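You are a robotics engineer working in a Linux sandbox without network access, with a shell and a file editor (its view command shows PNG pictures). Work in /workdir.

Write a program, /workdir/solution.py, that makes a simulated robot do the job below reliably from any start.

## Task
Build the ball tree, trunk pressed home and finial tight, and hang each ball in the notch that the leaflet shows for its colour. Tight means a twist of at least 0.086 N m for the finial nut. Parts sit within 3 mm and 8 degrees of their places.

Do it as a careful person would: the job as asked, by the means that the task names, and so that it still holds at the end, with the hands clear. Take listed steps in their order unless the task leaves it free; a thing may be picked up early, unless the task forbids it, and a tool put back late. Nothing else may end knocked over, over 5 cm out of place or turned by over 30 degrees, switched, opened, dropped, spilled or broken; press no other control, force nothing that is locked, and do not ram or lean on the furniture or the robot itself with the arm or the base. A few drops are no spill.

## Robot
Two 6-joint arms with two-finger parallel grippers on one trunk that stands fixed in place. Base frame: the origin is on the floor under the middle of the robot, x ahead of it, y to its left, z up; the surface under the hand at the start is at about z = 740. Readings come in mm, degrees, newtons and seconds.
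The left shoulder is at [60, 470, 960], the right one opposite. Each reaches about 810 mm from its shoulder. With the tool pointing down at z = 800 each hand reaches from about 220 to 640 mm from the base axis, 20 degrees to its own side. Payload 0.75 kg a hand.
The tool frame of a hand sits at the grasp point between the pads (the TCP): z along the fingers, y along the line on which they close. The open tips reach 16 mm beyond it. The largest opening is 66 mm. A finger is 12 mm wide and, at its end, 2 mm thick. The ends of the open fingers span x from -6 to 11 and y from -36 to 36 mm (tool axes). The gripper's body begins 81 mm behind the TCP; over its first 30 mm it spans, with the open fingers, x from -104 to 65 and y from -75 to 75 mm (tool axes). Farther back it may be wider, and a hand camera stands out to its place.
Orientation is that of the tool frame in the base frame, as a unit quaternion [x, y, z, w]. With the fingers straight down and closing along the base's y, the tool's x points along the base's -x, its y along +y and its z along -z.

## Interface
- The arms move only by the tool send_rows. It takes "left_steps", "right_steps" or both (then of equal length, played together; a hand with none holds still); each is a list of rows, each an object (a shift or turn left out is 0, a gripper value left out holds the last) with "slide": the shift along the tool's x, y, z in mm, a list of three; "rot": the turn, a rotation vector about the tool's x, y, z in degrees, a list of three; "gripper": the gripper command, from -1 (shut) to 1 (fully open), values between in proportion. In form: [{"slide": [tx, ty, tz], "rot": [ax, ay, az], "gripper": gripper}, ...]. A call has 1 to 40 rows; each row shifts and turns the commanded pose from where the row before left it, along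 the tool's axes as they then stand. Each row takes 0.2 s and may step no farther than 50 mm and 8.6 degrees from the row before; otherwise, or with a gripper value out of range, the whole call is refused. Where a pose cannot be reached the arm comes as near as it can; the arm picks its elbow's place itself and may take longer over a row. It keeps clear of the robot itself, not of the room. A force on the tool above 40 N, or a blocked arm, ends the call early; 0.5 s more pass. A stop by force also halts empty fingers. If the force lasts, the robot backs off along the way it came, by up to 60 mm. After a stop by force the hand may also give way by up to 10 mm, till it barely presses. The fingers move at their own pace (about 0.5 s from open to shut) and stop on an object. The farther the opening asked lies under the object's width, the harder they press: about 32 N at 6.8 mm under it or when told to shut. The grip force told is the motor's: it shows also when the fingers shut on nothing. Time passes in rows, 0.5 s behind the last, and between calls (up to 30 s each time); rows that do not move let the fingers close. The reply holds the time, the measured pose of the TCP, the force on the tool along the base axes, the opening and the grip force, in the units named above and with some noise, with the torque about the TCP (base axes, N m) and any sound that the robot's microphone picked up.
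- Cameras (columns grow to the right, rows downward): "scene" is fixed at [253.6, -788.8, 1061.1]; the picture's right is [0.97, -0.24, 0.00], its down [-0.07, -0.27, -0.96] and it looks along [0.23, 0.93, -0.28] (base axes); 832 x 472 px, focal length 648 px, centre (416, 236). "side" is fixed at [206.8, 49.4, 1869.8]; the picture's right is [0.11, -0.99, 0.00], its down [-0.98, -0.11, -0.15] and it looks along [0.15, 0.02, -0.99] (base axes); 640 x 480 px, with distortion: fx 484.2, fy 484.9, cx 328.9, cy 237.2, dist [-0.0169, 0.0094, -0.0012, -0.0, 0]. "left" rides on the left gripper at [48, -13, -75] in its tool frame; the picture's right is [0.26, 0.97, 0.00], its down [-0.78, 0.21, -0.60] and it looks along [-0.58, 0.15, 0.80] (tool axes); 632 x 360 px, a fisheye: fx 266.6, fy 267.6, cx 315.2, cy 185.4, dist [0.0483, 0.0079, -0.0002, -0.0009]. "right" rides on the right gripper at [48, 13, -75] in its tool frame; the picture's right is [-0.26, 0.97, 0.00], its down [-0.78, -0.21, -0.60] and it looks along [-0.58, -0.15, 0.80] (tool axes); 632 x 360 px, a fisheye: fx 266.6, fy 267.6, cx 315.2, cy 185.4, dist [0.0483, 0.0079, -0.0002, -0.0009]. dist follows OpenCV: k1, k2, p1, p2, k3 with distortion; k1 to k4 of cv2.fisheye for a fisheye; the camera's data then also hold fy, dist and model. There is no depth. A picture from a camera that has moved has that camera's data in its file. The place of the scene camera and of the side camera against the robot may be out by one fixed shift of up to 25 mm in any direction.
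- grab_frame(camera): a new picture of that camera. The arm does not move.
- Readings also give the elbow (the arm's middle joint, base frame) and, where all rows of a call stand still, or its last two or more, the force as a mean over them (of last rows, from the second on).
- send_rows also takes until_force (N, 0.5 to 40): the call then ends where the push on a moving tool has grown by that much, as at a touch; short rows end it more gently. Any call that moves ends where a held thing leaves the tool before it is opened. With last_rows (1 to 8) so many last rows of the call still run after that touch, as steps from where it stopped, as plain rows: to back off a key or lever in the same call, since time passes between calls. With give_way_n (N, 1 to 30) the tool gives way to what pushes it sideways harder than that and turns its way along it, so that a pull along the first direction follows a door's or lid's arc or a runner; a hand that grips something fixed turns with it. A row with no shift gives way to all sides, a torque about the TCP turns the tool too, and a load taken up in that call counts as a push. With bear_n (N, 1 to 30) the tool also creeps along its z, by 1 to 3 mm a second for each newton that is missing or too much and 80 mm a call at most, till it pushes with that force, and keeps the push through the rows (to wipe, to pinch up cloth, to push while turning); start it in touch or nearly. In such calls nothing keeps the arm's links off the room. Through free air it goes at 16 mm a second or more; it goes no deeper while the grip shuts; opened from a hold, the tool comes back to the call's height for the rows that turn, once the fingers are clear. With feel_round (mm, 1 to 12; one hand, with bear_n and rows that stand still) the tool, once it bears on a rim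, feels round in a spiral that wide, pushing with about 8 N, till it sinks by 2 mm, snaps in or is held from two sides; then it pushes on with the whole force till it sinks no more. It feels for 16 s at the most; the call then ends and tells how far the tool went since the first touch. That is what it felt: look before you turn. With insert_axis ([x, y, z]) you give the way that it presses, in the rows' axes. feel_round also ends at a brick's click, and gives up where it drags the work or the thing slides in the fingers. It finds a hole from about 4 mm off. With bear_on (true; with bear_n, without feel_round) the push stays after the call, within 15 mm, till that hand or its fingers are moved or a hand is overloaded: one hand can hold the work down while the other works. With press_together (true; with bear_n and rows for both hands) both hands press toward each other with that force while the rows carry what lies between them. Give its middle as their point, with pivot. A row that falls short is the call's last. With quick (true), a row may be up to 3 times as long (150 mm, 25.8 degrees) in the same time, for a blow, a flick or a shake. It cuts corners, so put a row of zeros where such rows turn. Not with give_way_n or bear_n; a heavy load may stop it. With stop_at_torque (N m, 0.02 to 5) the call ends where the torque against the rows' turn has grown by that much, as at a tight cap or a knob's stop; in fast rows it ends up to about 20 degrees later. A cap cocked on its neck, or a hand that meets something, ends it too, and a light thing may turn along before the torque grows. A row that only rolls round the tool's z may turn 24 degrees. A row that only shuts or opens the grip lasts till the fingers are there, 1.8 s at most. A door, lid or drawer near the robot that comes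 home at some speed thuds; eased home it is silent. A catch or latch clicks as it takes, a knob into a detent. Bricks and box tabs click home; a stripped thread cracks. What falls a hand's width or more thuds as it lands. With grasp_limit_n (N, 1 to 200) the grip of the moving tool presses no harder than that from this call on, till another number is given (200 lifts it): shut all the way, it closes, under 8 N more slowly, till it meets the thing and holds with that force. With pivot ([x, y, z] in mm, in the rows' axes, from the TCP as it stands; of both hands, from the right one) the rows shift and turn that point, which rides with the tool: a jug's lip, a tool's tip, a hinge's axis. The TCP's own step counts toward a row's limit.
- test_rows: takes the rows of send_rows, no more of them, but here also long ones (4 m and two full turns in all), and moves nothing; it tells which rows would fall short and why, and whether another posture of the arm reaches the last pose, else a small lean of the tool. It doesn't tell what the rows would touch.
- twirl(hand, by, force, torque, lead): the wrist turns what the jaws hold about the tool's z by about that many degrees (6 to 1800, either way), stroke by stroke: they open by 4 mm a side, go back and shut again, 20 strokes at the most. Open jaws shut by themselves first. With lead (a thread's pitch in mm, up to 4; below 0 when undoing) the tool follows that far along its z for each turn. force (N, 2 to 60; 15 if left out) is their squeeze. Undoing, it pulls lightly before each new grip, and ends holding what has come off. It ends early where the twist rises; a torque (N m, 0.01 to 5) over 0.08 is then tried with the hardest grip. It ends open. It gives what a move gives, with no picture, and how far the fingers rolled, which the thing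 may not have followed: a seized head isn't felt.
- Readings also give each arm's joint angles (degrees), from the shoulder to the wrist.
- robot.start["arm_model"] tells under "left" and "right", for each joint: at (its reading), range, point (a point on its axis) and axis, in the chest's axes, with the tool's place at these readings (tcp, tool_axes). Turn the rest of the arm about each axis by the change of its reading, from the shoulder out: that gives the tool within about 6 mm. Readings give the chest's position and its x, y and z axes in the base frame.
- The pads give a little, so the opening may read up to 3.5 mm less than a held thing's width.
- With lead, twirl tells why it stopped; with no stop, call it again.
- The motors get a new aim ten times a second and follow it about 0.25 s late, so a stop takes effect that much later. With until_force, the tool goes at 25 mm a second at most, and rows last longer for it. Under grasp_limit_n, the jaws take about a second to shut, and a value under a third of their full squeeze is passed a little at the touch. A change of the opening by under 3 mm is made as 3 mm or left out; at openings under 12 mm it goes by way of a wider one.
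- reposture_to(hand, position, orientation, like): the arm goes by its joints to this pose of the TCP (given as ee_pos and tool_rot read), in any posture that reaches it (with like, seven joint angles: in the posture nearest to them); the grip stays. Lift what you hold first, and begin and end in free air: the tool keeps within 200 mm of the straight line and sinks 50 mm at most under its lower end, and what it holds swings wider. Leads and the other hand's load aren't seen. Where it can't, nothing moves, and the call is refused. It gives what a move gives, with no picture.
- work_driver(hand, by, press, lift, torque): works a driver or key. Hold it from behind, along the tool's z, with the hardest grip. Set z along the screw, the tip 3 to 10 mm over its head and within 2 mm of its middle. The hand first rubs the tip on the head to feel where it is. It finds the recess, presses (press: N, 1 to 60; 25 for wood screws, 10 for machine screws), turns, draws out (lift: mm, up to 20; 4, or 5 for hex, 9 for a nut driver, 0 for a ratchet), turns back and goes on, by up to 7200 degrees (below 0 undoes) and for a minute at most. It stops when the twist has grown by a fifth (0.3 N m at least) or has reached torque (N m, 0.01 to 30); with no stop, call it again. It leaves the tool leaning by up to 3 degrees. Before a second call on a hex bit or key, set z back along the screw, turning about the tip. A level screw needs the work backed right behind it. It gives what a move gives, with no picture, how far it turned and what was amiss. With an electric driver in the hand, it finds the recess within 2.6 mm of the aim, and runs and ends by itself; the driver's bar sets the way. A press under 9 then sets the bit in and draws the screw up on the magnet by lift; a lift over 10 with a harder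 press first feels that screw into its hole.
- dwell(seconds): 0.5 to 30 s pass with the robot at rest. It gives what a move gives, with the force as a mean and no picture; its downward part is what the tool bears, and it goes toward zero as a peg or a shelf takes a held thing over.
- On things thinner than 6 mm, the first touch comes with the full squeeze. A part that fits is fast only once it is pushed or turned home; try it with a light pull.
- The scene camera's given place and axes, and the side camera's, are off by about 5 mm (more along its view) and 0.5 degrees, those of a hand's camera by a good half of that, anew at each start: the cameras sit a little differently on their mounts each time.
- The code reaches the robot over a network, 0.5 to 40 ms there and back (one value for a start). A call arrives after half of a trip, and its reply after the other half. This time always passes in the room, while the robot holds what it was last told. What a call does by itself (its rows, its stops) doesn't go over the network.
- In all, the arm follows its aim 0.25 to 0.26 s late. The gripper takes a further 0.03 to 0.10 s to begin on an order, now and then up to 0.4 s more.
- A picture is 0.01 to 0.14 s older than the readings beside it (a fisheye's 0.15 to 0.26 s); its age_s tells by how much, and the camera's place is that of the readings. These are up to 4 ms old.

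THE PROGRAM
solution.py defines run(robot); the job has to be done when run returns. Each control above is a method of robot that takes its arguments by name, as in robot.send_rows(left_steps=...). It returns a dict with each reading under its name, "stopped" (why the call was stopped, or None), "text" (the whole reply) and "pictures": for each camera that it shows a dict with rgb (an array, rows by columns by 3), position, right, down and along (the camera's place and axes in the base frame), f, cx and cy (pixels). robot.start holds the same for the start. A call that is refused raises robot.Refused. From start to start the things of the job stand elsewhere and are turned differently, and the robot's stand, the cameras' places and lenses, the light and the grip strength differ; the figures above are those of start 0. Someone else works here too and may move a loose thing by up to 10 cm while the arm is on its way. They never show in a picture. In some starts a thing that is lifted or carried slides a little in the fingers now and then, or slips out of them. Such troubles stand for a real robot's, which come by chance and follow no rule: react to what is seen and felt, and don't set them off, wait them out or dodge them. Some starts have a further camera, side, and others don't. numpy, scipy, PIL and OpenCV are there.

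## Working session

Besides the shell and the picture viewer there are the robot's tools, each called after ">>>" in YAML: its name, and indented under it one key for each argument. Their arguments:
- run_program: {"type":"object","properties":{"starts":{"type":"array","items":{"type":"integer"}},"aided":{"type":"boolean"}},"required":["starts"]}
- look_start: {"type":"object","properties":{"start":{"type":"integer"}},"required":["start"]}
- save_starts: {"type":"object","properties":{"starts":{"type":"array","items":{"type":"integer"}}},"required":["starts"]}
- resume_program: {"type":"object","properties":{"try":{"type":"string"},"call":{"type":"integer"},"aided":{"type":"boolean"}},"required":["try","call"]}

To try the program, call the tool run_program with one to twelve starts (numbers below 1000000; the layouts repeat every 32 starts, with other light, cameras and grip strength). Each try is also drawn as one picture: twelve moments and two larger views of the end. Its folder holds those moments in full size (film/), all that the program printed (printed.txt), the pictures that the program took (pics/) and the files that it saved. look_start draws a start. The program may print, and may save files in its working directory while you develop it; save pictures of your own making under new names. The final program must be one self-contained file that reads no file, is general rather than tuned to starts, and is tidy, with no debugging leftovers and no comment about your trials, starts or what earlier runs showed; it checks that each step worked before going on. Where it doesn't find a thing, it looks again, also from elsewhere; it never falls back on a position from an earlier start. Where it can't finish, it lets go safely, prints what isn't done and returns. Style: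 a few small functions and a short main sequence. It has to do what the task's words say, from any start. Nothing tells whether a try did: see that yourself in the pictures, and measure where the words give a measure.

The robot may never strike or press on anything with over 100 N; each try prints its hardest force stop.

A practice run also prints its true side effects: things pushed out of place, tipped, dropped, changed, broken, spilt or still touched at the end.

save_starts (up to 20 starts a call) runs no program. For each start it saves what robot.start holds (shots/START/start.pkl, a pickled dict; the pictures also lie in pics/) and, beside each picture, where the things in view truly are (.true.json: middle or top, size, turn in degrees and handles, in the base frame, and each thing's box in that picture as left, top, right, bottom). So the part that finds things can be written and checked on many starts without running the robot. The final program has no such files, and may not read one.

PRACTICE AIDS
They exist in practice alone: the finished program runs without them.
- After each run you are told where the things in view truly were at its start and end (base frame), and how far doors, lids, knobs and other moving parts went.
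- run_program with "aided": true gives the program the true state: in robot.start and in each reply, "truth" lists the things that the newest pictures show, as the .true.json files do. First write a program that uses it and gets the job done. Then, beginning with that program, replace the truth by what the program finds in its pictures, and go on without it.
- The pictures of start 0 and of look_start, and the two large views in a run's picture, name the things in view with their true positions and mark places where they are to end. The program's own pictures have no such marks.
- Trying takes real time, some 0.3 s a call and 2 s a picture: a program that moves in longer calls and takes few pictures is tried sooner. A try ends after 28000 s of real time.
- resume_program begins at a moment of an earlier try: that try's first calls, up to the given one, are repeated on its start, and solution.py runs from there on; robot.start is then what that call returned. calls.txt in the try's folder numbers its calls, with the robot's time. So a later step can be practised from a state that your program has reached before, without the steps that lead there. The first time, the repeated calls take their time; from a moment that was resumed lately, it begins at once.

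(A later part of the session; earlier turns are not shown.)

>>> run_program:
  starts: [0,1,2,4]
  aided: true

```text
start 0: the program ran to its end; ended at 155 s after 100 calls; force stops 0; side effects: none; picture: runs/007_start0/film.png
truly, at the start (base frame, mm): tree base middle [445.0, 133.0, 754.0], turned 52.0 degrees; notched arm middle [550.0, 317.0, 747.0], turned -4.0 degrees; green bead middle [358.0, 599.0, 756.0], turned 0.0 degrees; red ball middle [347.0, -317.0, 759.0], turned -9.0 degrees; red ball middle [592.0, -234.0, 782.0], turned 126.0 degrees; cream ball middle [530.0, 30.0, 758.0], turned 6.0 degrees; cream ball middle [318.0, -234.0, 757.0], turned -145.0 degrees; notched arm middle [493.0, 376.0, 747.0], turned 0.0 degrees; green bead middle [443.0, 467.0, 756.0], turned 140.0 degrees; blue ball middle [443.0, -19.0, 782.0], turned -77.0 degrees; blue ball middle [606.0, 5.0, 782.0], turned 157.0 degrees; yellow ball middle [722.0, 119.0, 782.0], turned -9.0 degrees; yellow ball middle [643.0, -120.0, 782.0], turned -139.0 degrees; tree trunk middle [582.0, 536.0, 856.0], turned -104.0 degrees; finial nut middle [337.0, 286.0, 753.0], turned -167.0 degrees; ball board middle [463.0, -112.0, 750.0], turned -92.0 degrees
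truly, at the end (base frame, mm): tree base middle [445.0, 133.0, 754.0], turned 52.0 degrees; notched arm middle [550.0, 317.0, 747.0], turned -4.0 degrees; green bead middle [358.0, 599.0, 756.0], turned 0.0 degrees; red ball middle [347.0, -317.0, 759.0], turned -9.0 degrees; red ball middle [592.0, -234.0, 782.0], turned 126.0 degrees; cream ball middle [530.0, 30.0, 758.0], turned 6.0 degrees; cream ball middle [318.0, -234.0, 757.0], turned -145.0 degrees; notched arm middle [493.0, 376.0, 747.0], turned 0.0 degrees; green bead middle [443.0, 467.0, 756.0], turned 140.0 degrees; blue ball middle [443.0, -19.0, 782.0], turned -77.0 degrees; blue ball middle [606.0, 5.0, 782.0], turned 157.0 degrees; yellow ball middle [722.0, 119.0, 782.0], turned -9.0 degrees; yellow ball middle [643.0, -120.0, 782.0], turned -139.0 degrees; tree trunk middle [582.0, 536.0, 856.0], turned -104.0 degrees; finial nut middle [337.0, 286.0, 753.0], turned -167.0 degrees; ball board middle [463.0, -112.0, 750.0], turned -92.0 degrees
[-0.02  0.07  0.05  0.34  0.21  0.01] [ 0.04 -0.22 -0.04 -0.24 -0.21  0.22] 2.5
left [ 0.17  0.01 -0.    0.2   0.53 -0.44] [-0.25 -0.08  0.11  0.27 -0.19 -0.01] 1.6
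left [ 0.11  0.16  0.08 -0.73  0.17  0.66] [-0.13 -0.09  0.07  0.18 -0.43 -0.24] 1.5
left [ 0.42 -0.54 -0.32  0.04 -0.03  0.35] [-0.07  0.06 -0.07  0.02 -0.14 -0.17] 0.8
left [ 0.12  0.06  0.12  1.01  0.04 -0.91] [-0.19 -0.05  0.15  0.2  -0.12 -0.16] 1.1
left [ 0.1   0.63  0.17 -0.99  0.65  0.52] [-0.01  0.14 -0.08 -0.11 -0.1   0.01] 1.1
left [-0.1  -0.24 -0.18 -0.34 -0.07  0.46] [-0.11 -0.19  0.21  0.08 -0.18 -0.18] 0.8
left [-0.22 -0.22  0.07  0.05  0.04 -0.07] [ 0.02 -0.21  0.09 -0.01 -0.13  0.15] 1.2
[ 0.13 -0.72 -0.69 -1.17  0.32  0.52]
small [0.01 0.1  1.34] [-0.02  0.01 -0.28  0.06  0.42 -0.03]
small [ 0.95 -0.3  -2.6 ] [ 0.01  0.34 -0.01  0.11 -0.28  0.02]
small [0.4  1.18 0.85] [ 0.17 -0.08 -0.04 -0.05  0.23 -0.03]
small [ 0.1  -0.08 -1.31] [-0.04 -0.03  0.32  0.1  -0.49  0.08]
small [-0.92 -1.26 -0.94] [-0.2   0.1   0.03  0.   -0.13 -0.05]
small [-1.72  0.16  0.03] [-0.06  0.02 -0.04 -0.2   0.44  0.  ]
small [1.26 0.5  1.73] [ 0.19 -0.1  -0.19 -0.06  0.14  0.21]
small [-0.09 -0.21  0.1 ] [-0.07  0.04 -0.08  0.11  0.09 -0.22]
small [ 0.96 -0.35  1.11] [ 0.02 -0.19  0.08  0.09 -0.35  0.03]
small [-0.96  0.04  0.38] [ 0.01 -0.05 -0.   -0.21  0.21  0.07]
right [ 0.95  0.99 -0.51 -0.71  0.21  0.31] [-0.43  0.07 -0.06  0.1   0.2   0.45] 3.2
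right [ 0.14  0.18 -0.15  0.04 -0.01 -0.13] [-0.12  0.1  -0.08 -0.21 -0.11  0.23] 1.8
right [-0.15  0.1   0.16  0.53  0.01 -0.21] [ 0.3  -0.16 -0.2  -0.09  0.3   0.02] 3.5
right [ 0.11 -0.03  0.12 -0.33  0.02 -0.16] [-0.21 -0.09  0.16  0.04 -0.15  0.33] 1.8
right [-0.07  0.35 -0.57  0.16  0.27 -0.09] [ 0.33  0.02 -0.04 -0.26 -0.25  0.31] 2.3
right [-0.21 -0.41  0.35  0.64 -0.05 -0.59] [ 0.15 -0.15  0.34 -0.11  0.23  0.14] 2.9
right [-0.05  0.24 -0.07  0.07  0.04  0.11] [ 0.16 -0.12  0.1  -0.22 -0.44 -0.21] 1.6
right [-0.02  0.15 -0.15 -0.01  0.43  0.17] [-0.1  -0.19  0.19  0.09 -0.29 -0.38] 0.9
right [-0.    0.09  0.   -0.37  0.17  0.38] [ 0.01  0.11 -0.09 -0.3  -0.16  0.05] 1.2
right [-0.23 -0.58  0.08 -0.05 -0.26  0.46] [ 0.25  0.42  0.12  0.22  0.12 -0.52] 4.6
right [-0.18  0.01 -0.09  0.62  0.34 -0.1 ] [ 0.26  0.01 -0.09 -0.25  0.19  0.02] 1.8
right [ 0.2   0.24 -0.59 -0.31  0.18  0.06] [-0.41  0.06 -0.05  0.05 -0.35 -0.07] 3.7
right [ 0.25 -0.16  0.39 -0.12  0.07  0.53] [-0.36  0.27 -0.31  0.05  0.14 -0.23] 3.0
[-0.02 -0.66  0.58  0.15 -0.45 -0.12]

start 1: the program ran to its end; ended at 153 s after 100 calls; force stops 0; side effects: none; picture: runs/007_start1/film.png
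truly, at the start (base frame, mm): tree base middle [543.0, 203.0, 754.0], turned -151.0 degrees; notched arm middle [586.0, 363.0, 747.0], turned 7.0 degrees; green bead middle [693.0, 468.0, 756.0], turned 36.0 degrees; red ball middle [454.0, -176.0, 782.0], turned -27.0 degrees; red ball middle [615.0, -146.0, 782.0], turned -141.0 degrees; cream ball middle [566.0, 69.0, 782.0], turned -8.0 degrees; cream ball middle [381.0, 175.0, 782.0], turned -77.0 degrees; notched arm middle [400.0, 492.0, 747.0], turned 179.0 degrees; green bead middle [346.0, 370.0, 756.0], turned -121.0 degrees; blue ball middle [296.0, -21.0, 791.0], turned 2.0 degrees; blue ball middle [601.0, -14.0, 782.0], turned -62.0 degrees; yellow ball middle [365.0, -287.0, 756.0], turned -91.0 degrees; yellow ball middle [344.0, -183.0, 762.0], turned 89.0 degrees; tree trunk middle [419.0, 583.0, 856.0], turned -66.0 degrees; finial nut middle [295.0, 285.0, 753.0], turned -21.0 degrees; ball board middle [399.0, -54.0, 750.0], turned -88.0 degrees
truly, at the end (base frame, mm): tree base middle [543.0, 203.0, 754.0], turned -151.0 degrees; notched arm middle [586.0, 363.0, 747.0], turned 7.0 degrees; green bead middle [693.0, 468.0, 756.0], turned 36.0 degrees; red ball middle [454.0, -176.0, 782.0], turned -27.0 degrees; red ball middle [615.0, -146.0, 782.0], turned -141.0 degrees; cream ball middle [566.0, 69.0, 782.0], turned -8.0 degrees; cream ball middle [381.0, 175.0, 782.0], turned -77.0 degrees; notched arm middle [400.0, 492.0, 747.0], turned 179.0 degrees; green bead middle [346.0, 370.0, 756.0], turned -121.0 degrees; blue ball middle [296.0, -21.0, 791.0], turned 2.0 degrees; blue ball middle [601.0, -14.0, 782.0], turned -62.0 degrees; yellow ball middle [365.0, -287.0, 756.0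], turned -91.0 degrees; yellow ball middle [344.0, -183.0, 762.0], turned 89.0 degrees; tree trunk middle [419.0, 583.0, 856.0], turned -66.0 degrees; finial nut middle [295.0, 285.0, 753.0], turned -21.0 degrees; ball board middle [399.0, -54.0, 750.0], turned -88.0 degrees
  0.04 -0.1   0.28  0.21  0.01] [ 0.2  -0.06  0.12 -0.14 -0.26  0.1 ] 1.4
left [-0.07  0.05 -0.06 -0.15  0.55 -0.27] [ 0.07  0.03 -0.03 -0.22 -0.19  0.3 ] 0.7
left [-0.03 -0.04 -0.    0.36 -0.15 -0.  ] [ 0.13 -0.07  0.04 -0.22 -0.37 -0.  ] 1.3
left [-0.03 -0.17  0.59 -0.61 -0.16  0.47] [ 0.01 -0.01  0.02  0.16  0.21 -0.04] 1.0
left [-0.14 -0.5  -0.1  -0.16  0.02  0.42] [ 0.07  0.27 -0.05  0.25  0.15 -0.24] 2.1
left [-0.23  0.09 -0.23  0.89 -0.13 -0.78] [ 0.04  0.06 -0.23  0.    0.26 -0.29] 0.9
left [ 0.38  0.51 -0.75 -0.49  0.51  0.11] [-0.23  0.24  0.29  0.21 -0.39  0.04] 4.0
left [ 0.14 -0.42  0.57 -0.12 -0.55  0.19] [ 0.03 -0.33  0.17  0.08  0.3  -0.1 ] 2.6
[-0.13 -0.4  -0.25  0.4  -0.06 -0.02]
small [ 1.01 -1.5   0.94] [-0.04  0.01 -0.2  -0.12 -0.21 -0.01]
small [-0.55  0.8   0.6 ] [ 0.02 -0.11  0.06  0.08  0.19 -0.11]
small [ 0.6  -0.42 -0.45] [ 0.13  0.1  -0.07 -0.34 -0.13  0.2 ]
small [-1.2  -0.58 -1.71] [-0.32  0.04  0.28  0.45 -0.17 -0.17]
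small [ 2.08 -0.76  0.16] [ 0.12  0.22 -0.4  -0.15 -0.11  0.04]
small [-1.82 -0.64  0.93] [-0.14 -0.31  0.32 -0.11 -0.05  0.03]
small [1.36 2.1  0.63] [ 0.16  0.05 -0.2   0.34  0.26  0.22]
small [-1.59 -1.71  0.4 ] [-0.2   0.02 -0.12 -0.19  0.28 -0.02]
small [ 1.56  1.75 -0.39] [ 0.22  0.04  0.    0.15 -0.12 -0.04]
small [ 0.04 -1.46 -1.02] [-0.05  0.16 -0.07 -0.22 -0.16 -0.22]
right [ 0.97  0.54 -0.29 -0.95 -0.01  0.46] [-0.09  0.25 -0.25 -0.09  0.31  0.45] 1.3
right [ 0.16 -0.15 -0.03 -0.33 -0.07  0.42] [-0.19  0.06  0.01  0.34  0.44 -0.26] 2.0
right [-0.1   0.15 -0.27  0.07 -0.07  0.02] [ 0.25 -0.01  0.09 -0.02  0.1   0.25] 2.4
right [ 0.04  0.04  0.09 -0.11 -0.19 -0.02] [-0.27  0.01 -0.01  0.09 -0.12 -0.06] 2.2
right [ 0.04  0.19 -0.53  0.11  0.54 -0.2 ] [ 0.06 -0.04  0.35 -0.17 -0.62  0.13] 1.4
right [-0.05 -0.46  0.31  0.21  0.03 -0.32] [ 0.1  -0.08  0.34  0.09 -0.27  0.09] 1.7
right [ 0.01  0.36 -0.48  0.29  0.66 -0.12] [ 0.01 -0.27  0.47  0.25 -0.59 -0.19] 0.8
right [-0.05  0.13 -0.14 -0.45  0.26  0.3 ] [ 0.11 -0.07 -0.2   0.15  0.43 -0.08] 2.0
right [ 0.01  0.09 -0.04 -0.66 -0.33  0.46] [ 0.04 -0.01  0.07 -0.1  -0.14 -0.1 ] 0.3
right [ 0.02 -0.58  0.11 -0.17 -0.27  0.32] [-0.03  0.23  0.04  0.16  0.28 -0.01] 2.7
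right [-0.14  0.3   0.03  0.77  0.35 -0.86] [ 0.04 -0.3   0.08  0.18 -0.43  0.06] 2.6
right [ 0.08  0.17 -0.29 -0.52  0.2   0.39] [-0.24  0.18 -0.13 -0.18  0.07 -0.18] 2.9
right [ 0.1   0.31  0.06 -0.1  -0.31  0.39] [-0.03 -0.2   0.16  0.1  -0.02 -0.16] 1.0
[ 0.11 -0.21 -0.06 -0.14 -0.   -0.02]

start 2: the program ran to its end; ended at 152 s after 100 calls; force stops 0; side effects: none; picture: runs/007_start2/film.png
truly, at the start (base frame, mm): tree base middle [431.0, 263.0, 754.0], turned -10.0 degrees; notched arm middle [520.0, 436.0, 747.0], turned 7.0 degrees; green bead middle [250.0, 588.0, 756.0], turned -156.0 degrees; red ball middle [282.0, 164.0, 782.0], turned -109.0 degrees; red ball middle [464.0, -162.0, 782.0], turned -14.0 degrees; cream ball middle [252.0, -175.0, 782.0], turned -15.0 degrees; cream ball middle [384.0, -163.0, 782.0], turned -167.0 degrees; notched arm middle [466.0, 499.0, 747.0], turned 2.0 degrees; green bead middle [285.0, 657.0, 756.0], turned 91.0 degrees; blue ball middle [505.0, 120.0, 756.0], turned -90.0 degrees; blue ball middle [570.0, 153.0, 782.0], turned -47.0 degrees; yellow ball middle [586.0, 321.0, 782.0], turned -27.0 degrees; yellow ball middle [562.0, 35.0, 782.0], turned 90.0 degrees; tree trunk middle [431.0, 608.0, 856.0], turned -116.0 degrees; finial nut middle [226.0, 248.0, 753.0], turned -95.0 degrees; ball board middle [371.0, -14.0, 750.0], turned -90.0 degrees
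truly, at the end (base frame, mm): tree base middle [431.0, 263.0, 754.0], turned -10.0 degrees; notched arm middle [520.0, 436.0, 747.0], turned 7.0 degrees; green bead middle [250.0, 588.0, 756.0], turned -156.0 degrees; red ball middle [282.0, 164.0, 782.0], turned -109.0 degrees; red ball middle [464.0, -162.0, 782.0], turned -14.0 degrees; cream ball middle [252.0, -175.0, 782.0], turned -15.0 degrees; cream ball middle [384.0, -163.0, 782.0], turned -167.0 degrees; notched arm middle [466.0, 499.0, 747.0], turned 2.0 degrees; green bead middle [285.0, 657.0, 756.0], turned 91.0 degrees; blue ball middle [505.0, 120.0, 756.0], turned -90.0 degrees; blue ball middle [570.0, 153.0, 782.0], turned -47.0 degrees; yellow ball middle [586.0, 321.0, 782.0], turned -27.0 degrees; yellow ball middle [562.0, 35.0, 782.0], turned 90.0 degrees; tree trunk middle [431.0, 608.0, 856.0], turned -116.0 degrees; finial nut middle [226.0, 248.0, 753.0], turned -95.0 degrees; ball board middle [371.0, -14.0, 750.0], turned -90.0 degrees
.3  -0.49  0.55  0.44 -0.39 -0.37] [ 0.35  0.43  0.   -0.52  0.39  0.68] 3.9
left [ 0.22 -0.09 -0.26  0.11 -0.41 -0.34] [-0.43 -0.04  0.03  0.43  0.43 -0.22] 2.7
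left [-0.05  0.43 -0.2  -0.3   0.2   0.44] [ 0.34 -0.17 -0.1   0.08 -0.4  -0.13] 3.9
left [ 0.14 -0.35 -0.01 -0.97  0.16  0.56] [-0.56  0.59  0.01  0.08 -0.13 -0.25] 4.8
left [ 0.5  -0.56 -0.11  0.6   0.18  0.08] [ 0.06  0.15  0.3  -0.06 -0.43 -0.02] 2.0
left [-0.46  0.24  0.3   0.67  0.52 -0.98] [ 0.35  0.04 -0.41  0.17 -0.21 -0.15] 4.1
left [ 0.09  0.23 -0.47 -0.83  0.4   0.78] [-0.32 -0.16  0.19  0.1  -0.41  0.02] 1.9
left [-0.17 -0.4   0.45  0.08 -0.27  0.08] [ 0.14  0.34 -0.12 -0.09  0.37 -0.16] 1.8
[ 0.07 -0.23 -0.08 -0.27 -0.07  0.18]
small [ 0.51 -0.5  -0.06] [-0.06 -0.    0.02  0.08 -0.23 -0.1 ]
small [-0.45  0.9  -0.5 ] [ 0.04 -0.02  0.14  0.08  0.03  0.01]
small [-0.3  -0.32 -0.65] [ 0.05 -0.01  0.14 -0.24 -0.21  0.15]
small [-0.   -1.18  1.99] [-0.34 -0.19 -0.16  0.36  0.11 -0.24]
small [ 0.48 -0.76  1.16] [ 0.02  0.09 -0.36 -0.16  0.34 -0.13]
small [0.48 0.26 0.93] [ 0.14 -0.27  0.16 -0.11 -0.28  0.18]
small [ 0.86  1.2  -1.37] [ 0.22  0.27 -0.07  0.04  0.05  0.09]
small [-3.29  0.59 -1.6 ] [-0.25 -0.09  0.46  0.07  0.14 -0.28]
small [ 0.46 -0.35 -0.89] [ 0.02  0.24 -0.12 -0.04 -0.    0.06]
small [1.54 0.04 2.28] [ 0.1  -0.31 -0.07  0.09 -0.19  0.06]
right [ 1.01  0.11  0.04 -0.94  0.55  0.48] [-0.14  0.06  0.06  0.06 -0.02  0.11] 1.3
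right [ 0.18  0.36 -0.22 -0.53 -0.23  0.51] [-0.03 -0.09  0.3   0.17 -0.03 -0.14] 1.6
right [-0.32  0.09 -0.23  0.33 -0.07 -0.37] [ 0.19 -0.14  0.09 -0.21  0.6   0.28] 2.6
right [ 0.2   0.18 -0.32  0.12  0.    0.06] [-0.18  0.2  -0.12 -0.2  -0.59 -0.2 ] 3.4
right [-0.01  0.17  0.02  0.23 -0.04  0.08] [-0.03 -0.08 -0.01 -0.1   0.14  0.17] 1.0
right [-0.09 -0.46  0.53  0.24 -0.08 -0.25] [-0.   -0.05  0.26 -0.03 -0.04  0.09] 1.6
right [-0.02  0.2  -0.41  0.42  0.49 -0.32] [-0.05 -0.16  0.17 -0.05 -0.55  0.1 ] 1.7
right [-0.01  0.25 -0.19 -0.26  0.41 -0.23] [ 0.03 -0.2   0.3  -0.03 -0.75  0.52] 1.3
right [ 0.21  0.17 -0.17 -0.81  0.49  0.47] [ 0.12  0.09  0.06 -0.03 -0.12  0.14] 1.5
right [-0.11 -0.51 -0.04  0.25 -0.17 -0.26] [ 0.13  0.07  0.12 -0.13  0.18  0.02] 2.1
right [-0.29  0.39 -0.37  1.05  0.65 -0.92] [ 0.2   0.08 -0.39 -0.22 -0.18  0.32] 2.7
right [ 0.06  0.31 -0.48 -0.62  0.28  0.17] [-0.22 -0.02  0.56  0.   -0.42 -0.07] 3.3
right [ 0.1  -0.14 -0.16 -0.02  0.05  0.27] [-0.07 -0.08  0.27  0.1  -0.25  0.07] 0.8
[ 0.04 -0.36 -0.03  0.08  0.1  -0.09]

start 4: the program ran to its end; ended at 145 s after 97 calls; force stops 0; side effects: none; picture: runs/007_start4/film.png
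truly, at the start (base frame, mm): tree base middle [509.0, 309.0, 754.0], turned -49.0 degrees; notched arm middle [487.0, 457.0, 747.0], turned -2.0 degrees; green bead middle [293.0, 377.0, 756.0], turned 79.0 degrees; red ball middle [405.0, 101.0, 782.0], turned -171.0 degrees; red ball middle [481.0, 123.0, 782.0], turned -135.0 degrees; cream ball middle [625.0, -36.0, 759.0], turned 89.0 degrees; cream ball middle [360.0, -141.0, 782.0], turned -32.0 degrees; notched arm middle [516.0, 507.0, 747.0], turned 2.0 degrees; green bead middle [374.0, 739.0, 756.0], turned -16.0 degrees; blue ball middle [538.0, -118.0, 782.0], turned -157.0 degrees; blue ball middle [564.0, 158.0, 782.0], turned 103.0 degrees; yellow ball middle [464.0, -114.0, 782.0], turned -57.0 degrees; yellow ball middle [386.0, -46.0, 791.0], turned 0.0 degrees; tree trunk middle [453.0, 606.0, 856.0], turned -116.0 degrees; finial nut middle [319.0, 586.0, 753.0], turned 2.0 degrees; ball board middle [420.0, -10.0, 750.0], turned -90.0 degrees
truly, at the end (base frame, mm): tree base middle [509.0, 309.0, 754.0], turned -49.0 degrees; notched arm middle [487.0, 457.0, 747.0], turned -2.0 degrees; green bead middle [293.0, 377.0, 756.0], turned 79.0 degrees; red ball middle [405.0, 101.0, 782.0], turned -171.0 degrees; red ball middle [481.0, 123.0, 782.0], turned -135.0 degrees; cream ball middle [625.0, -36.0, 759.0], turned 89.0 degrees; cream ball middle [360.0, -141.0, 782.0], turned -32.0 degrees; notched arm middle [516.0, 507.0, 747.0], turned 2.0 degrees; green bead middle [374.0, 739.0, 756.0], turned -16.0 degrees; blue ball middle [538.0, -118.0, 782.0], turned -157.0 degrees; blue ball middle [564.0, 158.0, 782.0], turned 103.0 degrees; yellow ball middle [464.0, -114.0, 782.0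], turned -57.0 degrees; yellow ball middle [386.0, -46.0, 791.0], turned 0.0 degrees; tree trunk middle [453.0, 606.0, 856.0], turned -116.0 degrees; finial nut middle [319.0, 586.0, 753.0], turned 2.0 degrees; ball board middle [420.0, -10.0, 750.0], turned -90.0 degrees
8  0.46 -0.32  0.34  0.63  0.01] [ 0.23 -0.26 -0.04 -0.04 -0.07 -0.02] 2.8
left [-0.05 -0.06  0.36  0.15 -0.65  0.09] [-0.07  0.16  0.09 -0.03  0.37 -0.38] 2.9
left [-0.01  0.33 -0.03  0.03 -0.17 -0.07] [-0.1  -0.35 -0.14 -0.14  0.04  0.29] 3.9
left [-0.08  0.19 -0.19 -0.09  0.26  0.25] [ 0.25 -0.1  -0.16  0.15 -0.19 -0.31] 3.4
left [-0.13 -0.31  0.24 -0.99 -0.32  0.83] [ 0.03  0.46 -0.16  0.28  0.51 -0.12] 3.0
left [-0.19 -0.57  0.08  1.25 -0.55 -1.46] [ 0.01  0.46 -0.01 -0.33  0.38  0.23] 3.7
left [ 0.07  0.   -0.    0.13  0.25  0.51] [ 0.05  0.08 -0.1   0.17  0.03 -0.06] 0.9
left [ 0.13 -0.05 -0.08 -0.45  0.15  0.11] [-0.06  0.27 -0.07 -0.15  0.02  0.23] 2.0
left [-0.06 -0.4  -0.07  0.09  0.14 -0.  ] [ 0.11  0.12 -0.02 -0.24 -0.16  0.05] 1.0
[-0.02 -0.24  0.1   0.13 -0.17  0.03]
small [ 0.31  0.3  -0.76] [-0.01  0.03  0.11  0.15 -0.23  0.05]
small [-0.25 -1.1   0.2 ] [-0.15  0.02 -0.08  0.    0.05 -0.04]
small [ 0.6   1.58 -1.15] [ 0.21  0.22 -0.08  0.06  0.12  0.05]
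small [ 0.4  -3.18  1.49] [-0.39 -0.1  -0.16  0.   -0.22 -0.52]
small [ 1.18  2.54 -0.14] [ 0.45  0.01  0.02 -0.12 -0.05  0.49]
small [ 0.18 -0.94  0.83] [-0.12 -0.03 -0.13  0.03  0.05 -0.14]
small [-2.64  0.5  -1.47] [ 0.02 -0.1   0.45 -0.24  0.07  0.11]
small [-0.39  1.09 -0.2 ] [-0.07  0.08 -0.07  0.42  0.33 -0.22]
small [ 0.46 -0.25  0.31] [ 0.09 -0.03 -0.02 -0.21 -0.12  0.28]
small [0.84 0.24 1.58] [ 0.12 -0.36  0.21 -0.09 -0.46  0.16]
right [ 0.98  1.17 -1.16 -0.69  0.64  0.32] [-0.15  0.11 -0.09  0.05 -0.17  0.2 ] 1.6
right [ 0.25 -0.29  0.58 -0.2   0.19  0.26] [-0.28 -0.21  0.38 -0.12 -0.34 -0.05] 3.0
right [-0.03  0.1   0.15  0.5  -0.16 -0.07] [ 0.07 -0.01 -0.11 -0.23  0.18  0.06] 0.6
right [ 0.21 -0.24  0.03 -0.31  0.02  0.26] [-0.38  0.16 -0.31  0.11  0.44 -0.33] 3.4
right [ 0.11  0.05 -0.15  0.15 -0.11  0.33] [-0.    0.09 -0.07 -0.21 -0.17 -0.31] 1.2
right [-0.01 -0.17  0.4   0.21 -0.55 -0.14] [-0.01 -0.19  0.25  0.17  0.09 -0.11] 1.5
right [-0.09  0.08 -0.04  0.32  0.16 -0.2 ] [ 0.1   0.1   0.07 -0.24 -0.43  0.17] 1.2
right [ 0.03 -0.12  0.12 -0.17  0.44 -0.08] [-0.17 -0.01 -0.32  0.15  0.02  0.42] 2.7
right [ 0.28 -0.05 -0.13 -0.45  0.2  -0.12] [-0.06  0.12  0.15  0.06  0.15  0.36] 2.5
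right [-0.01 -0.51  0.25  0.31 -0.72 -0.41] [-0.02  0.23 -0.03  0.02  0.43 -0.01] 2.7
right [-0.14  0.33 -0.35  0.2   0.64 -0.21] [ 0.13  0.22 -0.37 -0.16 -0.05  0.22] 1.8
right [ 0.27 -0.42  0.52 -0.39 -0.54  0.33] [-0.28 -0.    0.06  0.06  0.04  0.08] 2.3
[ 0.09 -0.19 -0.28 -0.3  -0.09 -0.03]
```

```bash
cd /workdir; ls runs; cat runs/007*/printed.txt
```

```text
003_start5
004_start0
005_start0
006_start0
007_start0
007_start1
007_start2
007_start4
left [-0.56  0.72  0.91  1.35 -0.03 -0.71] [ 0.25  0.14  0.13  0.12  0.04 -0.13] 3.0
left [ 0.23 -0.14 -0.34  0.44  0.   -0.19] [-0.06  0.26  0.32 -0.06 -0.26  0.01] 3.7
left [ 0.01  0.08 -0.38  0.29  0.09  0.14] [ 0.02 -0.05 -0.1   0.09 -0.1  -0.42] 1.5
left [-0.08  0.29 -0.13 -0.33  0.26 -0.02] [ 0.17 -0.21  0.18 -0.06 -0.4   0.29] 1.6
left [-0.01  0.34 -0.07 -0.01  0.34  0.16] [-0.01 -0.    0.   -0.25 -0.34  0.  ] 1.5
left [-0.02  0.07  0.05  0.34  0.21  0.01] [ 0.04 -0.22 -0.04 -0.24 -0.21  0.22] 2.5
left [ 0.17  0.01 -0.    0.2   0.53 -0.44] [-0.25 -0.08  0.11  0.27 -0.19 -0.01] 1.6
left [ 0.11  0.16  0.08 -0.73  0.17  0.66] [-0.13 -0.09  0.07  0.18 -0.43 -0.24] 1.5
left [ 0.42 -0.54 -0.32  0.04 -0.03  0.35] [-0.07  0.06 -0.07  0.02 -0.14 -0.17] 0.8
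left [ 0.12  0.06  0.12  1.01  0.04 -0.91] [-0.19 -0.05  0.15  0.2  -0.12 -0.16] 1.1
left [ 0.1   0.63  0.17 -0.99  0.65  0.52] [-0.01  0.14 -0.08 -0.11 -0.1   0.01] 1.1
left [-0.1  -0.24 -0.18 -0.34 -0.07  0.46] [-0.11 -0.19  0.21  0.08 -0.18 -0.18] 0.8
left [-0.22 -0.22  0.07  0.05  0.04 -0.07] [ 0.02 -0.21  0.09 -0.01 -0.13  0.15] 1.2
[ 0.13 -0.72 -0.69 -1.17  0.32  0.52]
small [0.01 0.1  1.34] [-0.02  0.01 -0.28  0.06  0.42 -0.03]
small [ 0.95 -0.3  -2.6 ] [ 0.01  0.34 -0.01  0.11 -0.28  0.02]
small [0.4  1.18 0.85] [ 0.17 -0.08 -0.04 -0.05  0.23 -0.03]
small [ 0.1  -0.08 -1.31] [-0.04 -0.03  0.32  0.1  -0.49  0.08]
small [-0.92 -1.26 -0.94] [-0.2   0.1   0.03  0.   -0.13 -0.05]
small [-1.72  0.16  0.03] [-0.06  0.02 -0.04 -0.2   0.44  0.  ]
small [1.26 0.5  1.73] [ 0.19 -0.1  -0.19 -0.06  0.14  0.21]
small [-0.09 -0.21  0.1 ] [-0.07  0.04 -0.08  0.11  0.09 -0.22]
small [ 0.96 -0.35  1.11] [ 0.02 -0.19  0.08  0.09 -0.35  0.03]
small [-0.96  0.04  0.38] [ 0.01 -0.05 -0.   -0.21  0.21  0.07]
right [ 0.95  0.99 -0.51 -0.71  0.21  0.31] [-0.43  0.07 -0.06  0.1   0.2   0.45] 3.2
right [ 0.14  0.18 -0.15  0.04 -0.01 -0.13] [-0.12  0.1  -0.08 -0.21 -0.11  0.23] 1.8
right [-0.15  0.1   0.16  0.53  0.01 -0.21] [ 0.3  -0.16 -0.2  -0.09  0.3   0.02] 3.5
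right [ 0.11 -0.03  0.12 -0.33  0.02 -0.16] [-0.21 -0.09  0.16  0.04 -0.15  0.33] 1.8
right [-0.07  0.35 -0.57  0.16  0.27 -0.09] [ 0.33  0.02 -0.04 -0.26 -0.25  0.31] 2.3
right [-0.21 -0.41  0.35  0.64 -0.05 -0.59] [ 0.15 -0.15  0.34 -0.11  0.23  0.14] 2.9
right [-0.05  0.24 -0.07  0.07  0.04  0.11] [ 0.16 -0.12  0.1  -0.22 -0.44 -0.21] 1.6
right [-0.02  0.15 -0.15 -0.01  0.43  0.17] [-0.1  -0.19  0.19  0.09 -0.29 -0.38] 0.9
right [-0.    0.09  0.   -0.37  0.17  0.38] [ 0.01  0.11 -0.09 -0.3  -0.16  0.05] 1.2
right [-0.23 -0.58  0.08 -0.05 -0.26  0.46] [ 0.25  0.42  0.12  0.22  0.12 -0.52] 4.6
right [-0.18  0.01 -0.09  0.62  0.34 -0.1 ] [ 0.26  0.01 -0.09 -0.25  0.19  0.02] 1.8
right [ 0.2   0.24 -0.59 -0.31  0.18  0.06] [-0.41  0.06 -0.05  0.05 -0.35 -0.07] 3.7
right [ 0.25 -0.16  0.39 -0.12  0.07  0.53] [-0.36  0.27 -0.31  0.05  0.14 -0.23] 3.0
[-0.02 -0.66  0.58  0.15 -0.45 -0.12]
left [ 0.17  0.28  0.23 -0.22 -0.21  0.11] [-0.11  0.15 -0.14 -0.22 -0.08 -0.03] 2.0
left [ 0.15 -0.04  0.24 -0.51  0.04  0.34] [-0.15  0.11 -0.24  0.08  0.39  0.03] 1.0
left [ 0.01  0.04  0.01 -0.22  0.28 -0.19] [ 0.05  0.02 -0.1   0.07 -0.14  0.49] 1.3
left [-0.07 -0.02  0.14  0.05 -0.45 -0.23] [ 0.02  0.07 -0.02 -0.15  0.09  0.03] 0.7
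left [-0.19  0.05 -0.29  0.38  0.23 -0.42] [ 0.1   0.06  0.13 -0.03 -0.08  0.03] 1.5
left [-0.09  0.04 -0.1   0.28  0.21  0.01] [ 0.2  -0.06  0.12 -0.14 -0.26  0.1 ] 1.4
left [-0.07  0.05 -0.06 -0.15  0.55 -0.27] [ 0.07  0.03 -0.03 -0.22 -0.19  0.3 ] 0.7
left [-0.03 -0.04 -0.    0.36 -0.15 -0.  ] [ 0.13 -0.07  0.04 -0.22 -0.37 -0.  ] 1.3
left [-0.03 -0.17  0.59 -0.61 -0.16  0.47] [ 0.01 -0.01  0.02  0.16  0.21 -0.04] 1.0
left [-0.14 -0.5  -0.1  -0.16  0.02  0.42] [ 0.07  0.27 -0.05  0.25  0.15 -0.24] 2.1
left [-0.23  0.09 -0.23  0.89 -0.13 -0.78] [ 0.04  0.06 -0.23  0.    0.26 -0.29] 0.9
left [ 0.38  0.51 -0.75 -0.49  0.51  0.11] [-0.23  0.24  0.29  0.21 -0.39  0.04] 4.0
left [ 0.14 -0.42  0.57 -0.12 -0.55  0.19] [ 0.03 -0.33  0.17  0.08  0.3  -0.1 ] 2.6
[-0.13 -0.4  -0.25  0.4  -0.06 -0.02]
small [ 1.01 -1.5   0.94] [-0.04  0.01 -0.2  -0.12 -0.21 -0.01]
small [-0.55  0.8   0.6 ] [ 0.02 -0.11  0.06  0.08  0.19 -0.11]
small [ 0.6  -0.42 -0.45] [ 0.13  0.1  -0.07 -0.34 -0.13  0.2 ]
small [-1.2  -0.58 -1.71] [-0.32  0.04  0.28  0.45 -0.17 -0.17]
small [ 2.08 -0.76  0.16] [ 0.12  0.22 -0.4  -0.15 -0.11  0.04]
small [-1.82 -0.64  0.93] [-0.14 -0.31  0.32 -0.11 -0.05  0.03]
small [1.36 2.1  0.63] [ 0.16  0.05 -0.2   0.34  0.26  0.22]
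small [-1.59 -1.71  0.4 ] [-0.2   0.02 -0.12 -0.19  0.28 -0.02]
small [ 1.56  1.75 -0.39] [ 0.22  0.04  0.    0.15 -0.12 -0.04]
small [ 0.04 -1.46 -1.02] [-0.05  0.16 -0.07 -0.22 -0.16 -0.22]
right [ 0.97  0.54 -0.29 -0.95 -0.01  0.46] [-0.09  0.25 -0.25 -0.09  0.31  0.45] 1.3
right [ 0.16 -0.15 -0.03 -0.33 -0.07  0.42] [-0.19  0.06  0.01  0.34  0.44 -0.26] 2.0
right [-0.1   0.15 -0.27  0.07 -0.07  0.02] [ 0.25 -0.01  0.09 -0.02  0.1   0.25] 2.4
right [ 0.04  0.04  0.09 -0.11 -0.19 -0.02] [-0.27  0.01 -0.01  0.09 -0.12 -0.06] 2.2
right [ 0.04  0.19 -0.53  0.11  0.54 -0.2 ] [ 0.06 -0.04  0.35 -0.17 -0.62  0.13] 1.4
right [-0.05 -0.46  0.31  0.21  0.03 -0.32] [ 0.1  -0.08  0.34  0.09 -0.27  0.09] 1.7
right [ 0.01  0.36 -0.48  0.29  0.66 -0.12] [ 0.01 -0.27  0.47  0.25 -0.59 -0.19] 0.8
right [-0.05  0.13 -0.14 -0.45  0.26  0.3 ] [ 0.11 -0.07 -0.2   0.15  0.43 -0.08] 2.0
right [ 0.01  0.09 -0.04 -0.66 -0.33  0.46] [ 0.04 -0.01  0.07 -0.1  -0.14 -0.1 ] 0.3
right [ 0.02 -0.58  0.11 -0.17 -0.27  0.32] [-0.03  0.23  0.04  0.16  0.28 -0.01] 2.7
right [-0.14  0.3   0.03  0.77  0.35 -0.86] [ 0.04 -0.3   0.08  0.18 -0.43  0.06] 2.6
right [ 0.08  0.17 -0.29 -0.52  0.2   0.39] [-0.24  0.18 -0.13 -0.18  0.07 -0.18] 2.9
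right [ 0.1   0.31  0.06 -0.1  -0.31  0.39] [-0.03 -0.2   0.16  0.1  -0.02 -0.16] 1.0
[ 0.11 -0.21 -0.06 -0.14 -0.   -0.02]
left [-0.21 -0.02 -0.18  0.08 -0.01 -0.33] [ 0.38 -0.03  0.36 -0.16  0.11  0.25] 3.4
left [ 0.07 -0.25 -0.33 -0.12 -0.02  0.31] [-0.32  0.46  0.04  0.06  0.21 -0.19] 3.9
left [ 0.01 -0.02  0.24  0.07 -0.54  0.02] [ 0.02 -0.06  0.15 -0.22  0.15  0.2 ] 1.5
left [-0.03  0.25 -0.29  0.09  0.22 -0.13] [ 0.23 -0.18 -0.21  0.06 -0.09 -0.01] 3.3
left [-0.23  0.16  0.09  0.44  0.1  -0.19] [ 0.11 -0.26  0.09  0.08 -0.05 -0.27] 1.6
left [-0.3  -0.49  0.55  0.44 -0.39 -0.37] [ 0.35  0.43  0.   -0.52  0.39  0.68] 3.9
left [ 0.22 -0.09 -0.26  0.11 -0.41 -0.34] [-0.43 -0.04  0.03  0.43  0.43 -0.22] 2.7
left [-0.05  0.43 -0.2  -0.3   0.2   0.44] [ 0.34 -0.17 -0.1   0.08 -0.4  -0.13] 3.9
left [ 0.14 -0.35 -0.01 -0.97  0.16  0.56] [-0.56  0.59  0.01  0.08 -0.13 -0.25] 4.8
left [ 0.5  -0.56 -0.11  0.6   0.18  0.08] [ 0.06  0.15  0.3  -0.06 -0.43 -0.02] 2.0
left [-0.46  0.24  0.3   0.67  0.52 -0.98] [ 0.35  0.04 -0.41  0.17 -0.21 -0.15] 4.1
left [ 0.09  0.23 -0.47 -0.83  0.4   0.78] [-0.32 -0.16  0.19  0.1  -0.41  0.02] 1.9
left [-0.17 -0.4   0.45  0.08 -0.27  0.08] [ 0.14  0.34 -0.12 -0.09  0.37 -0.16] 1.8
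[ 0.07 -0.23 -0.08 -0.27 -0.07  0.18]
small [ 0.51 -0.5  -0.06] [-0.06 -0.    0.02  0.08 -0.23 -0.1 ]
small [-0.45  0.9  -0.5 ] [ 0.04 -0.02  0.14  0.08  0.03  0.01]
small [-0.3  -0.32 -0.65] [ 0.05 -0.01  0.14 -0.24 -0.21  0.15]
small [-0.   -1.18  1.99] [-0.34 -0.19 -0.16  0.36  0.11 -0.24]
small [ 0.48 -0.76  1.16] [ 0.02  0.09 -0.36 -0.16  0.34 -0.13]
small [0.48 0.26 0.93] [ 0.14 -0.27  0.16 -0.11 -0.28  0.18]
small [ 0.86  1.2  -1.37] [ 0.22  0.27 -0.07  0.04  0.05  0.09]
small [-3.29  0.59 -1.6 ] [-0.25 -0.09  0.46  0.07  0.14 -0.28]
small [ 0.46 -0.35 -0.89] [ 0.02  0.24 -0.12 -0.04 -0.    0.06]
small [1.54 0.04 2.28] [ 0.1  -0.31 -0.07  0.09 -0.19  0.06]
right [ 1.01  0.11  0.04 -0.94  0.55  0.48] [-0.14  0.06  0.06  0.06 -0.02  0.11] 1.3
right [ 0.18  0.36 -0.22 -0.53 -0.23  0.51] [-0.03 -0.09  0.3   0.17 -0.03 -0.14] 1.6
right [-0.32  0.09 -0.23  0.33 -0.07 -0.37] [ 0.19 -0.14  0.09 -0.21  0.6   0.28] 2.6
right [ 0.2   0.18 -0.32  0.12  0.    0.06] [-0.18  0.2  -0.12 -0.2  -0.59 -0.2 ] 3.4
right [-0.01  0.17  0.02  0.23 -0.04  0.08] [-0.03 -0.08 -0.01 -0.1   0.14  0.17] 1.0
right [-0.09 -0.46  0.53  0.24 -0.08 -0.25] [-0.   -0.05  0.26 -0.03 -0.04  0.09] 1.6
right [-0.02  0.2  -0.41  0.42  0.49 -0.32] [-0.05 -0.16  0.17 -0.05 -0.55  0.1 ] 1.7
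right [-0.01  0.25 -0.19 -0.26  0.41 -0.23] [ 0.03 -0.2   0.3  -0.03 -0.75  0.52] 1.3
right [ 0.21  0.17 -0.17 -0.81  0.49  0.47] [ 0.12  0.09  0.06 -0.03 -0.12  0.14] 1.5
right [-0.11 -0.51 -0.04  0.25 -0.17 -0.26] [ 0.13  0.07  0.12 -0.13  0.18  0.02] 2.1
right [-0.29  0.39 -0.37  1.05  0.65 -0.92] [ 0.2   0.08 -0.39 -0.22 -0.18  0.32] 2.7
right [ 0.06  0.31 -0.48 -0.62  0.28  0.17] [-0.22 -0.02  0.56  0.   -0.42 -0.07] 3.3
right [ 0.1  -0.14 -0.16 -0.02  0.05  0.27] [-0.07 -0.08  0.27  0.1  -0.25  0.07] 0.8
[ 0.04 -0.36 -0.03  0.08  0.1  -0.09]
left [ 0.25  0.    0.34 -0.03 -0.23  0.23] [-0.36 -0.03  0.12  0.12 -0.07 -0.44] 2.3
left [ 0.33 -0.12 -0.2  -0.25  0.01  0.17] [-0.39  0.06  0.16 -0.14  0.21 -0.11] 3.8
left [-0.15  0.36 -0.15 -0.48 -0.21  0.42] [ 0.29 -0.36  0.12  0.34 -0.1  -0.46] 3.6
left [-0.07  0.4  -0.23  0.33  0.46  0.09] [ 0.19 -0.44  0.18 -0.13 -0.51 -0.12] 3.0
left [-0.28  0.46 -0.32  0.34  0.63  0.01] [ 0.23 -0.26 -0.04 -0.04 -0.07 -0.02] 2.8
left [-0.05 -0.06  0.36  0.15 -0.65  0.09] [-0.07  0.16  0.09 -0.03  0.37 -0.38] 2.9
left [-0.01  0.33 -0.03  0.03 -0.17 -0.07] [-0.1  -0.35 -0.14 -0.14  0.04  0.29] 3.9
left [-0.08  0.19 -0.19 -0.09  0.26  0.25] [ 0.25 -0.1  -0.16  0.15 -0.19 -0.31] 3.4
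left [-0.13 -0.31  0.24 -0.99 -0.32  0.83] [ 0.03  0.46 -0.16  0.28  0.51 -0.12] 3.0
left [-0.19 -0.57  0.08  1.25 -0.55 -1.46] [ 0.01  0.46 -0.01 -0.33  0.38  0.23] 3.7
left [ 0.07  0.   -0.    0.13  0.25  0.51] [ 0.05  0.08 -0.1   0.17  0.03 -0.06] 0.9
left [ 0.13 -0.05 -0.08 -0.45  0.15  0.11] [-0.06  0.27 -0.07 -0.15  0.02  0.23] 2.0
left [-0.06 -0.4  -0.07  0.09  0.14 -0.  ] [ 0.11  0.12 -0.02 -0.24 -0.16  0.05] 1.0
[-0.02 -0.24  0.1   0.13 -0.17  0.03]
small [ 0.31  0.3  -0.76] [-0.01  0.03  0.11  0.15 -0.23  0.05]
small [-0.25 -1.1   0.2 ] [-0.15  0.02 -0.08  0.    0.05 -0.04]
small [ 0.6   1.58 -1.15] [ 0.21  0.22 -0.08  0.06  0.12  0.05]
small [ 0.4  -3.18  1.49] [-0.39 -0.1  -0.16  0.   -0.22 -0.52]
small [ 1.18  2.54 -0.14] [ 0.45  0.01  0.02 -0.12 -0.05  0.49]
small [ 0.18 -0.94  0.83] [-0.12 -0.03 -0.13  0.03  0.05 -0.14]
small [-2.64  0.5  -1.47] [ 0.02 -0.1   0.45 -0.24  0.07  0.11]
small [-0.39  1.09 -0.2 ] [-0.07  0.08 -0.07  0.42  0.33 -0.22]
small [ 0.46 -0.25  0.31] [ 0.09 -0.03 -0.02 -0.21 -0.12  0.28]
small [0.84 0.24 1.58] [ 0.12 -0.36  0.21 -0.09 -0.46  0.16]
right [ 0.98  1.17 -1.16 -0.69  0.64  0.32] [-0.15  0.11 -0.09  0.05 -0.17  0.2 ] 1.6
right [ 0.25 -0.29  0.58 -0.2   0.19  0.26] [-0.28 -0.21  0.38 -0.12 -0.34 -0.05] 3.0
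right [-0.03  0.1   0.15  0.5  -0.16 -0.07] [ 0.07 -0.01 -0.11 -0.23  0.18  0.06] 0.6
right [ 0.21 -0.24  0.03 -0.31  0.02  0.26] [-0.38  0.16 -0.31  0.11  0.44 -0.33] 3.4
right [ 0.11  0.05 -0.15  0.15 -0.11  0.33] [-0.    0.09 -0.07 -0.21 -0.17 -0.31] 1.2
right [-0.01 -0.17  0.4   0.21 -0.55 -0.14] [-0.01 -0.19  0.25  0.17  0.09 -0.11] 1.5
right [-0.09  0.08 -0.04  0.32  0.16 -0.2 ] [ 0.1   0.1   0.07 -0.24 -0.43  0.17] 1.2
right [ 0.03 -0.12  0.12 -0.17  0.44 -0.08] [-0.17 -0.01 -0.32  0.15  0.02  0.42] 2.7
right [ 0.28 -0.05 -0.13 -0.45  0.2  -0.12] [-0.06  0.12  0.15  0.06  0.15  0.36] 2.5
right [-0.01 -0.51  0.25  0.31 -0.72 -0.41] [-0.02  0.23 -0.03  0.02  0.43 -0.01] 2.7
right [-0.14  0.33 -0.35  0.2   0.64 -0.21] [ 0.13  0.22 -0.37 -0.16 -0.05  0.22] 1.8
right [ 0.27 -0.42  0.52 -0.39 -0.54  0.33] [-0.28 -0.    0.06  0.06  0.04  0.08] 2.3
[ 0.09 -0.19 -0.28 -0.3  -0.09 -0.03]
```

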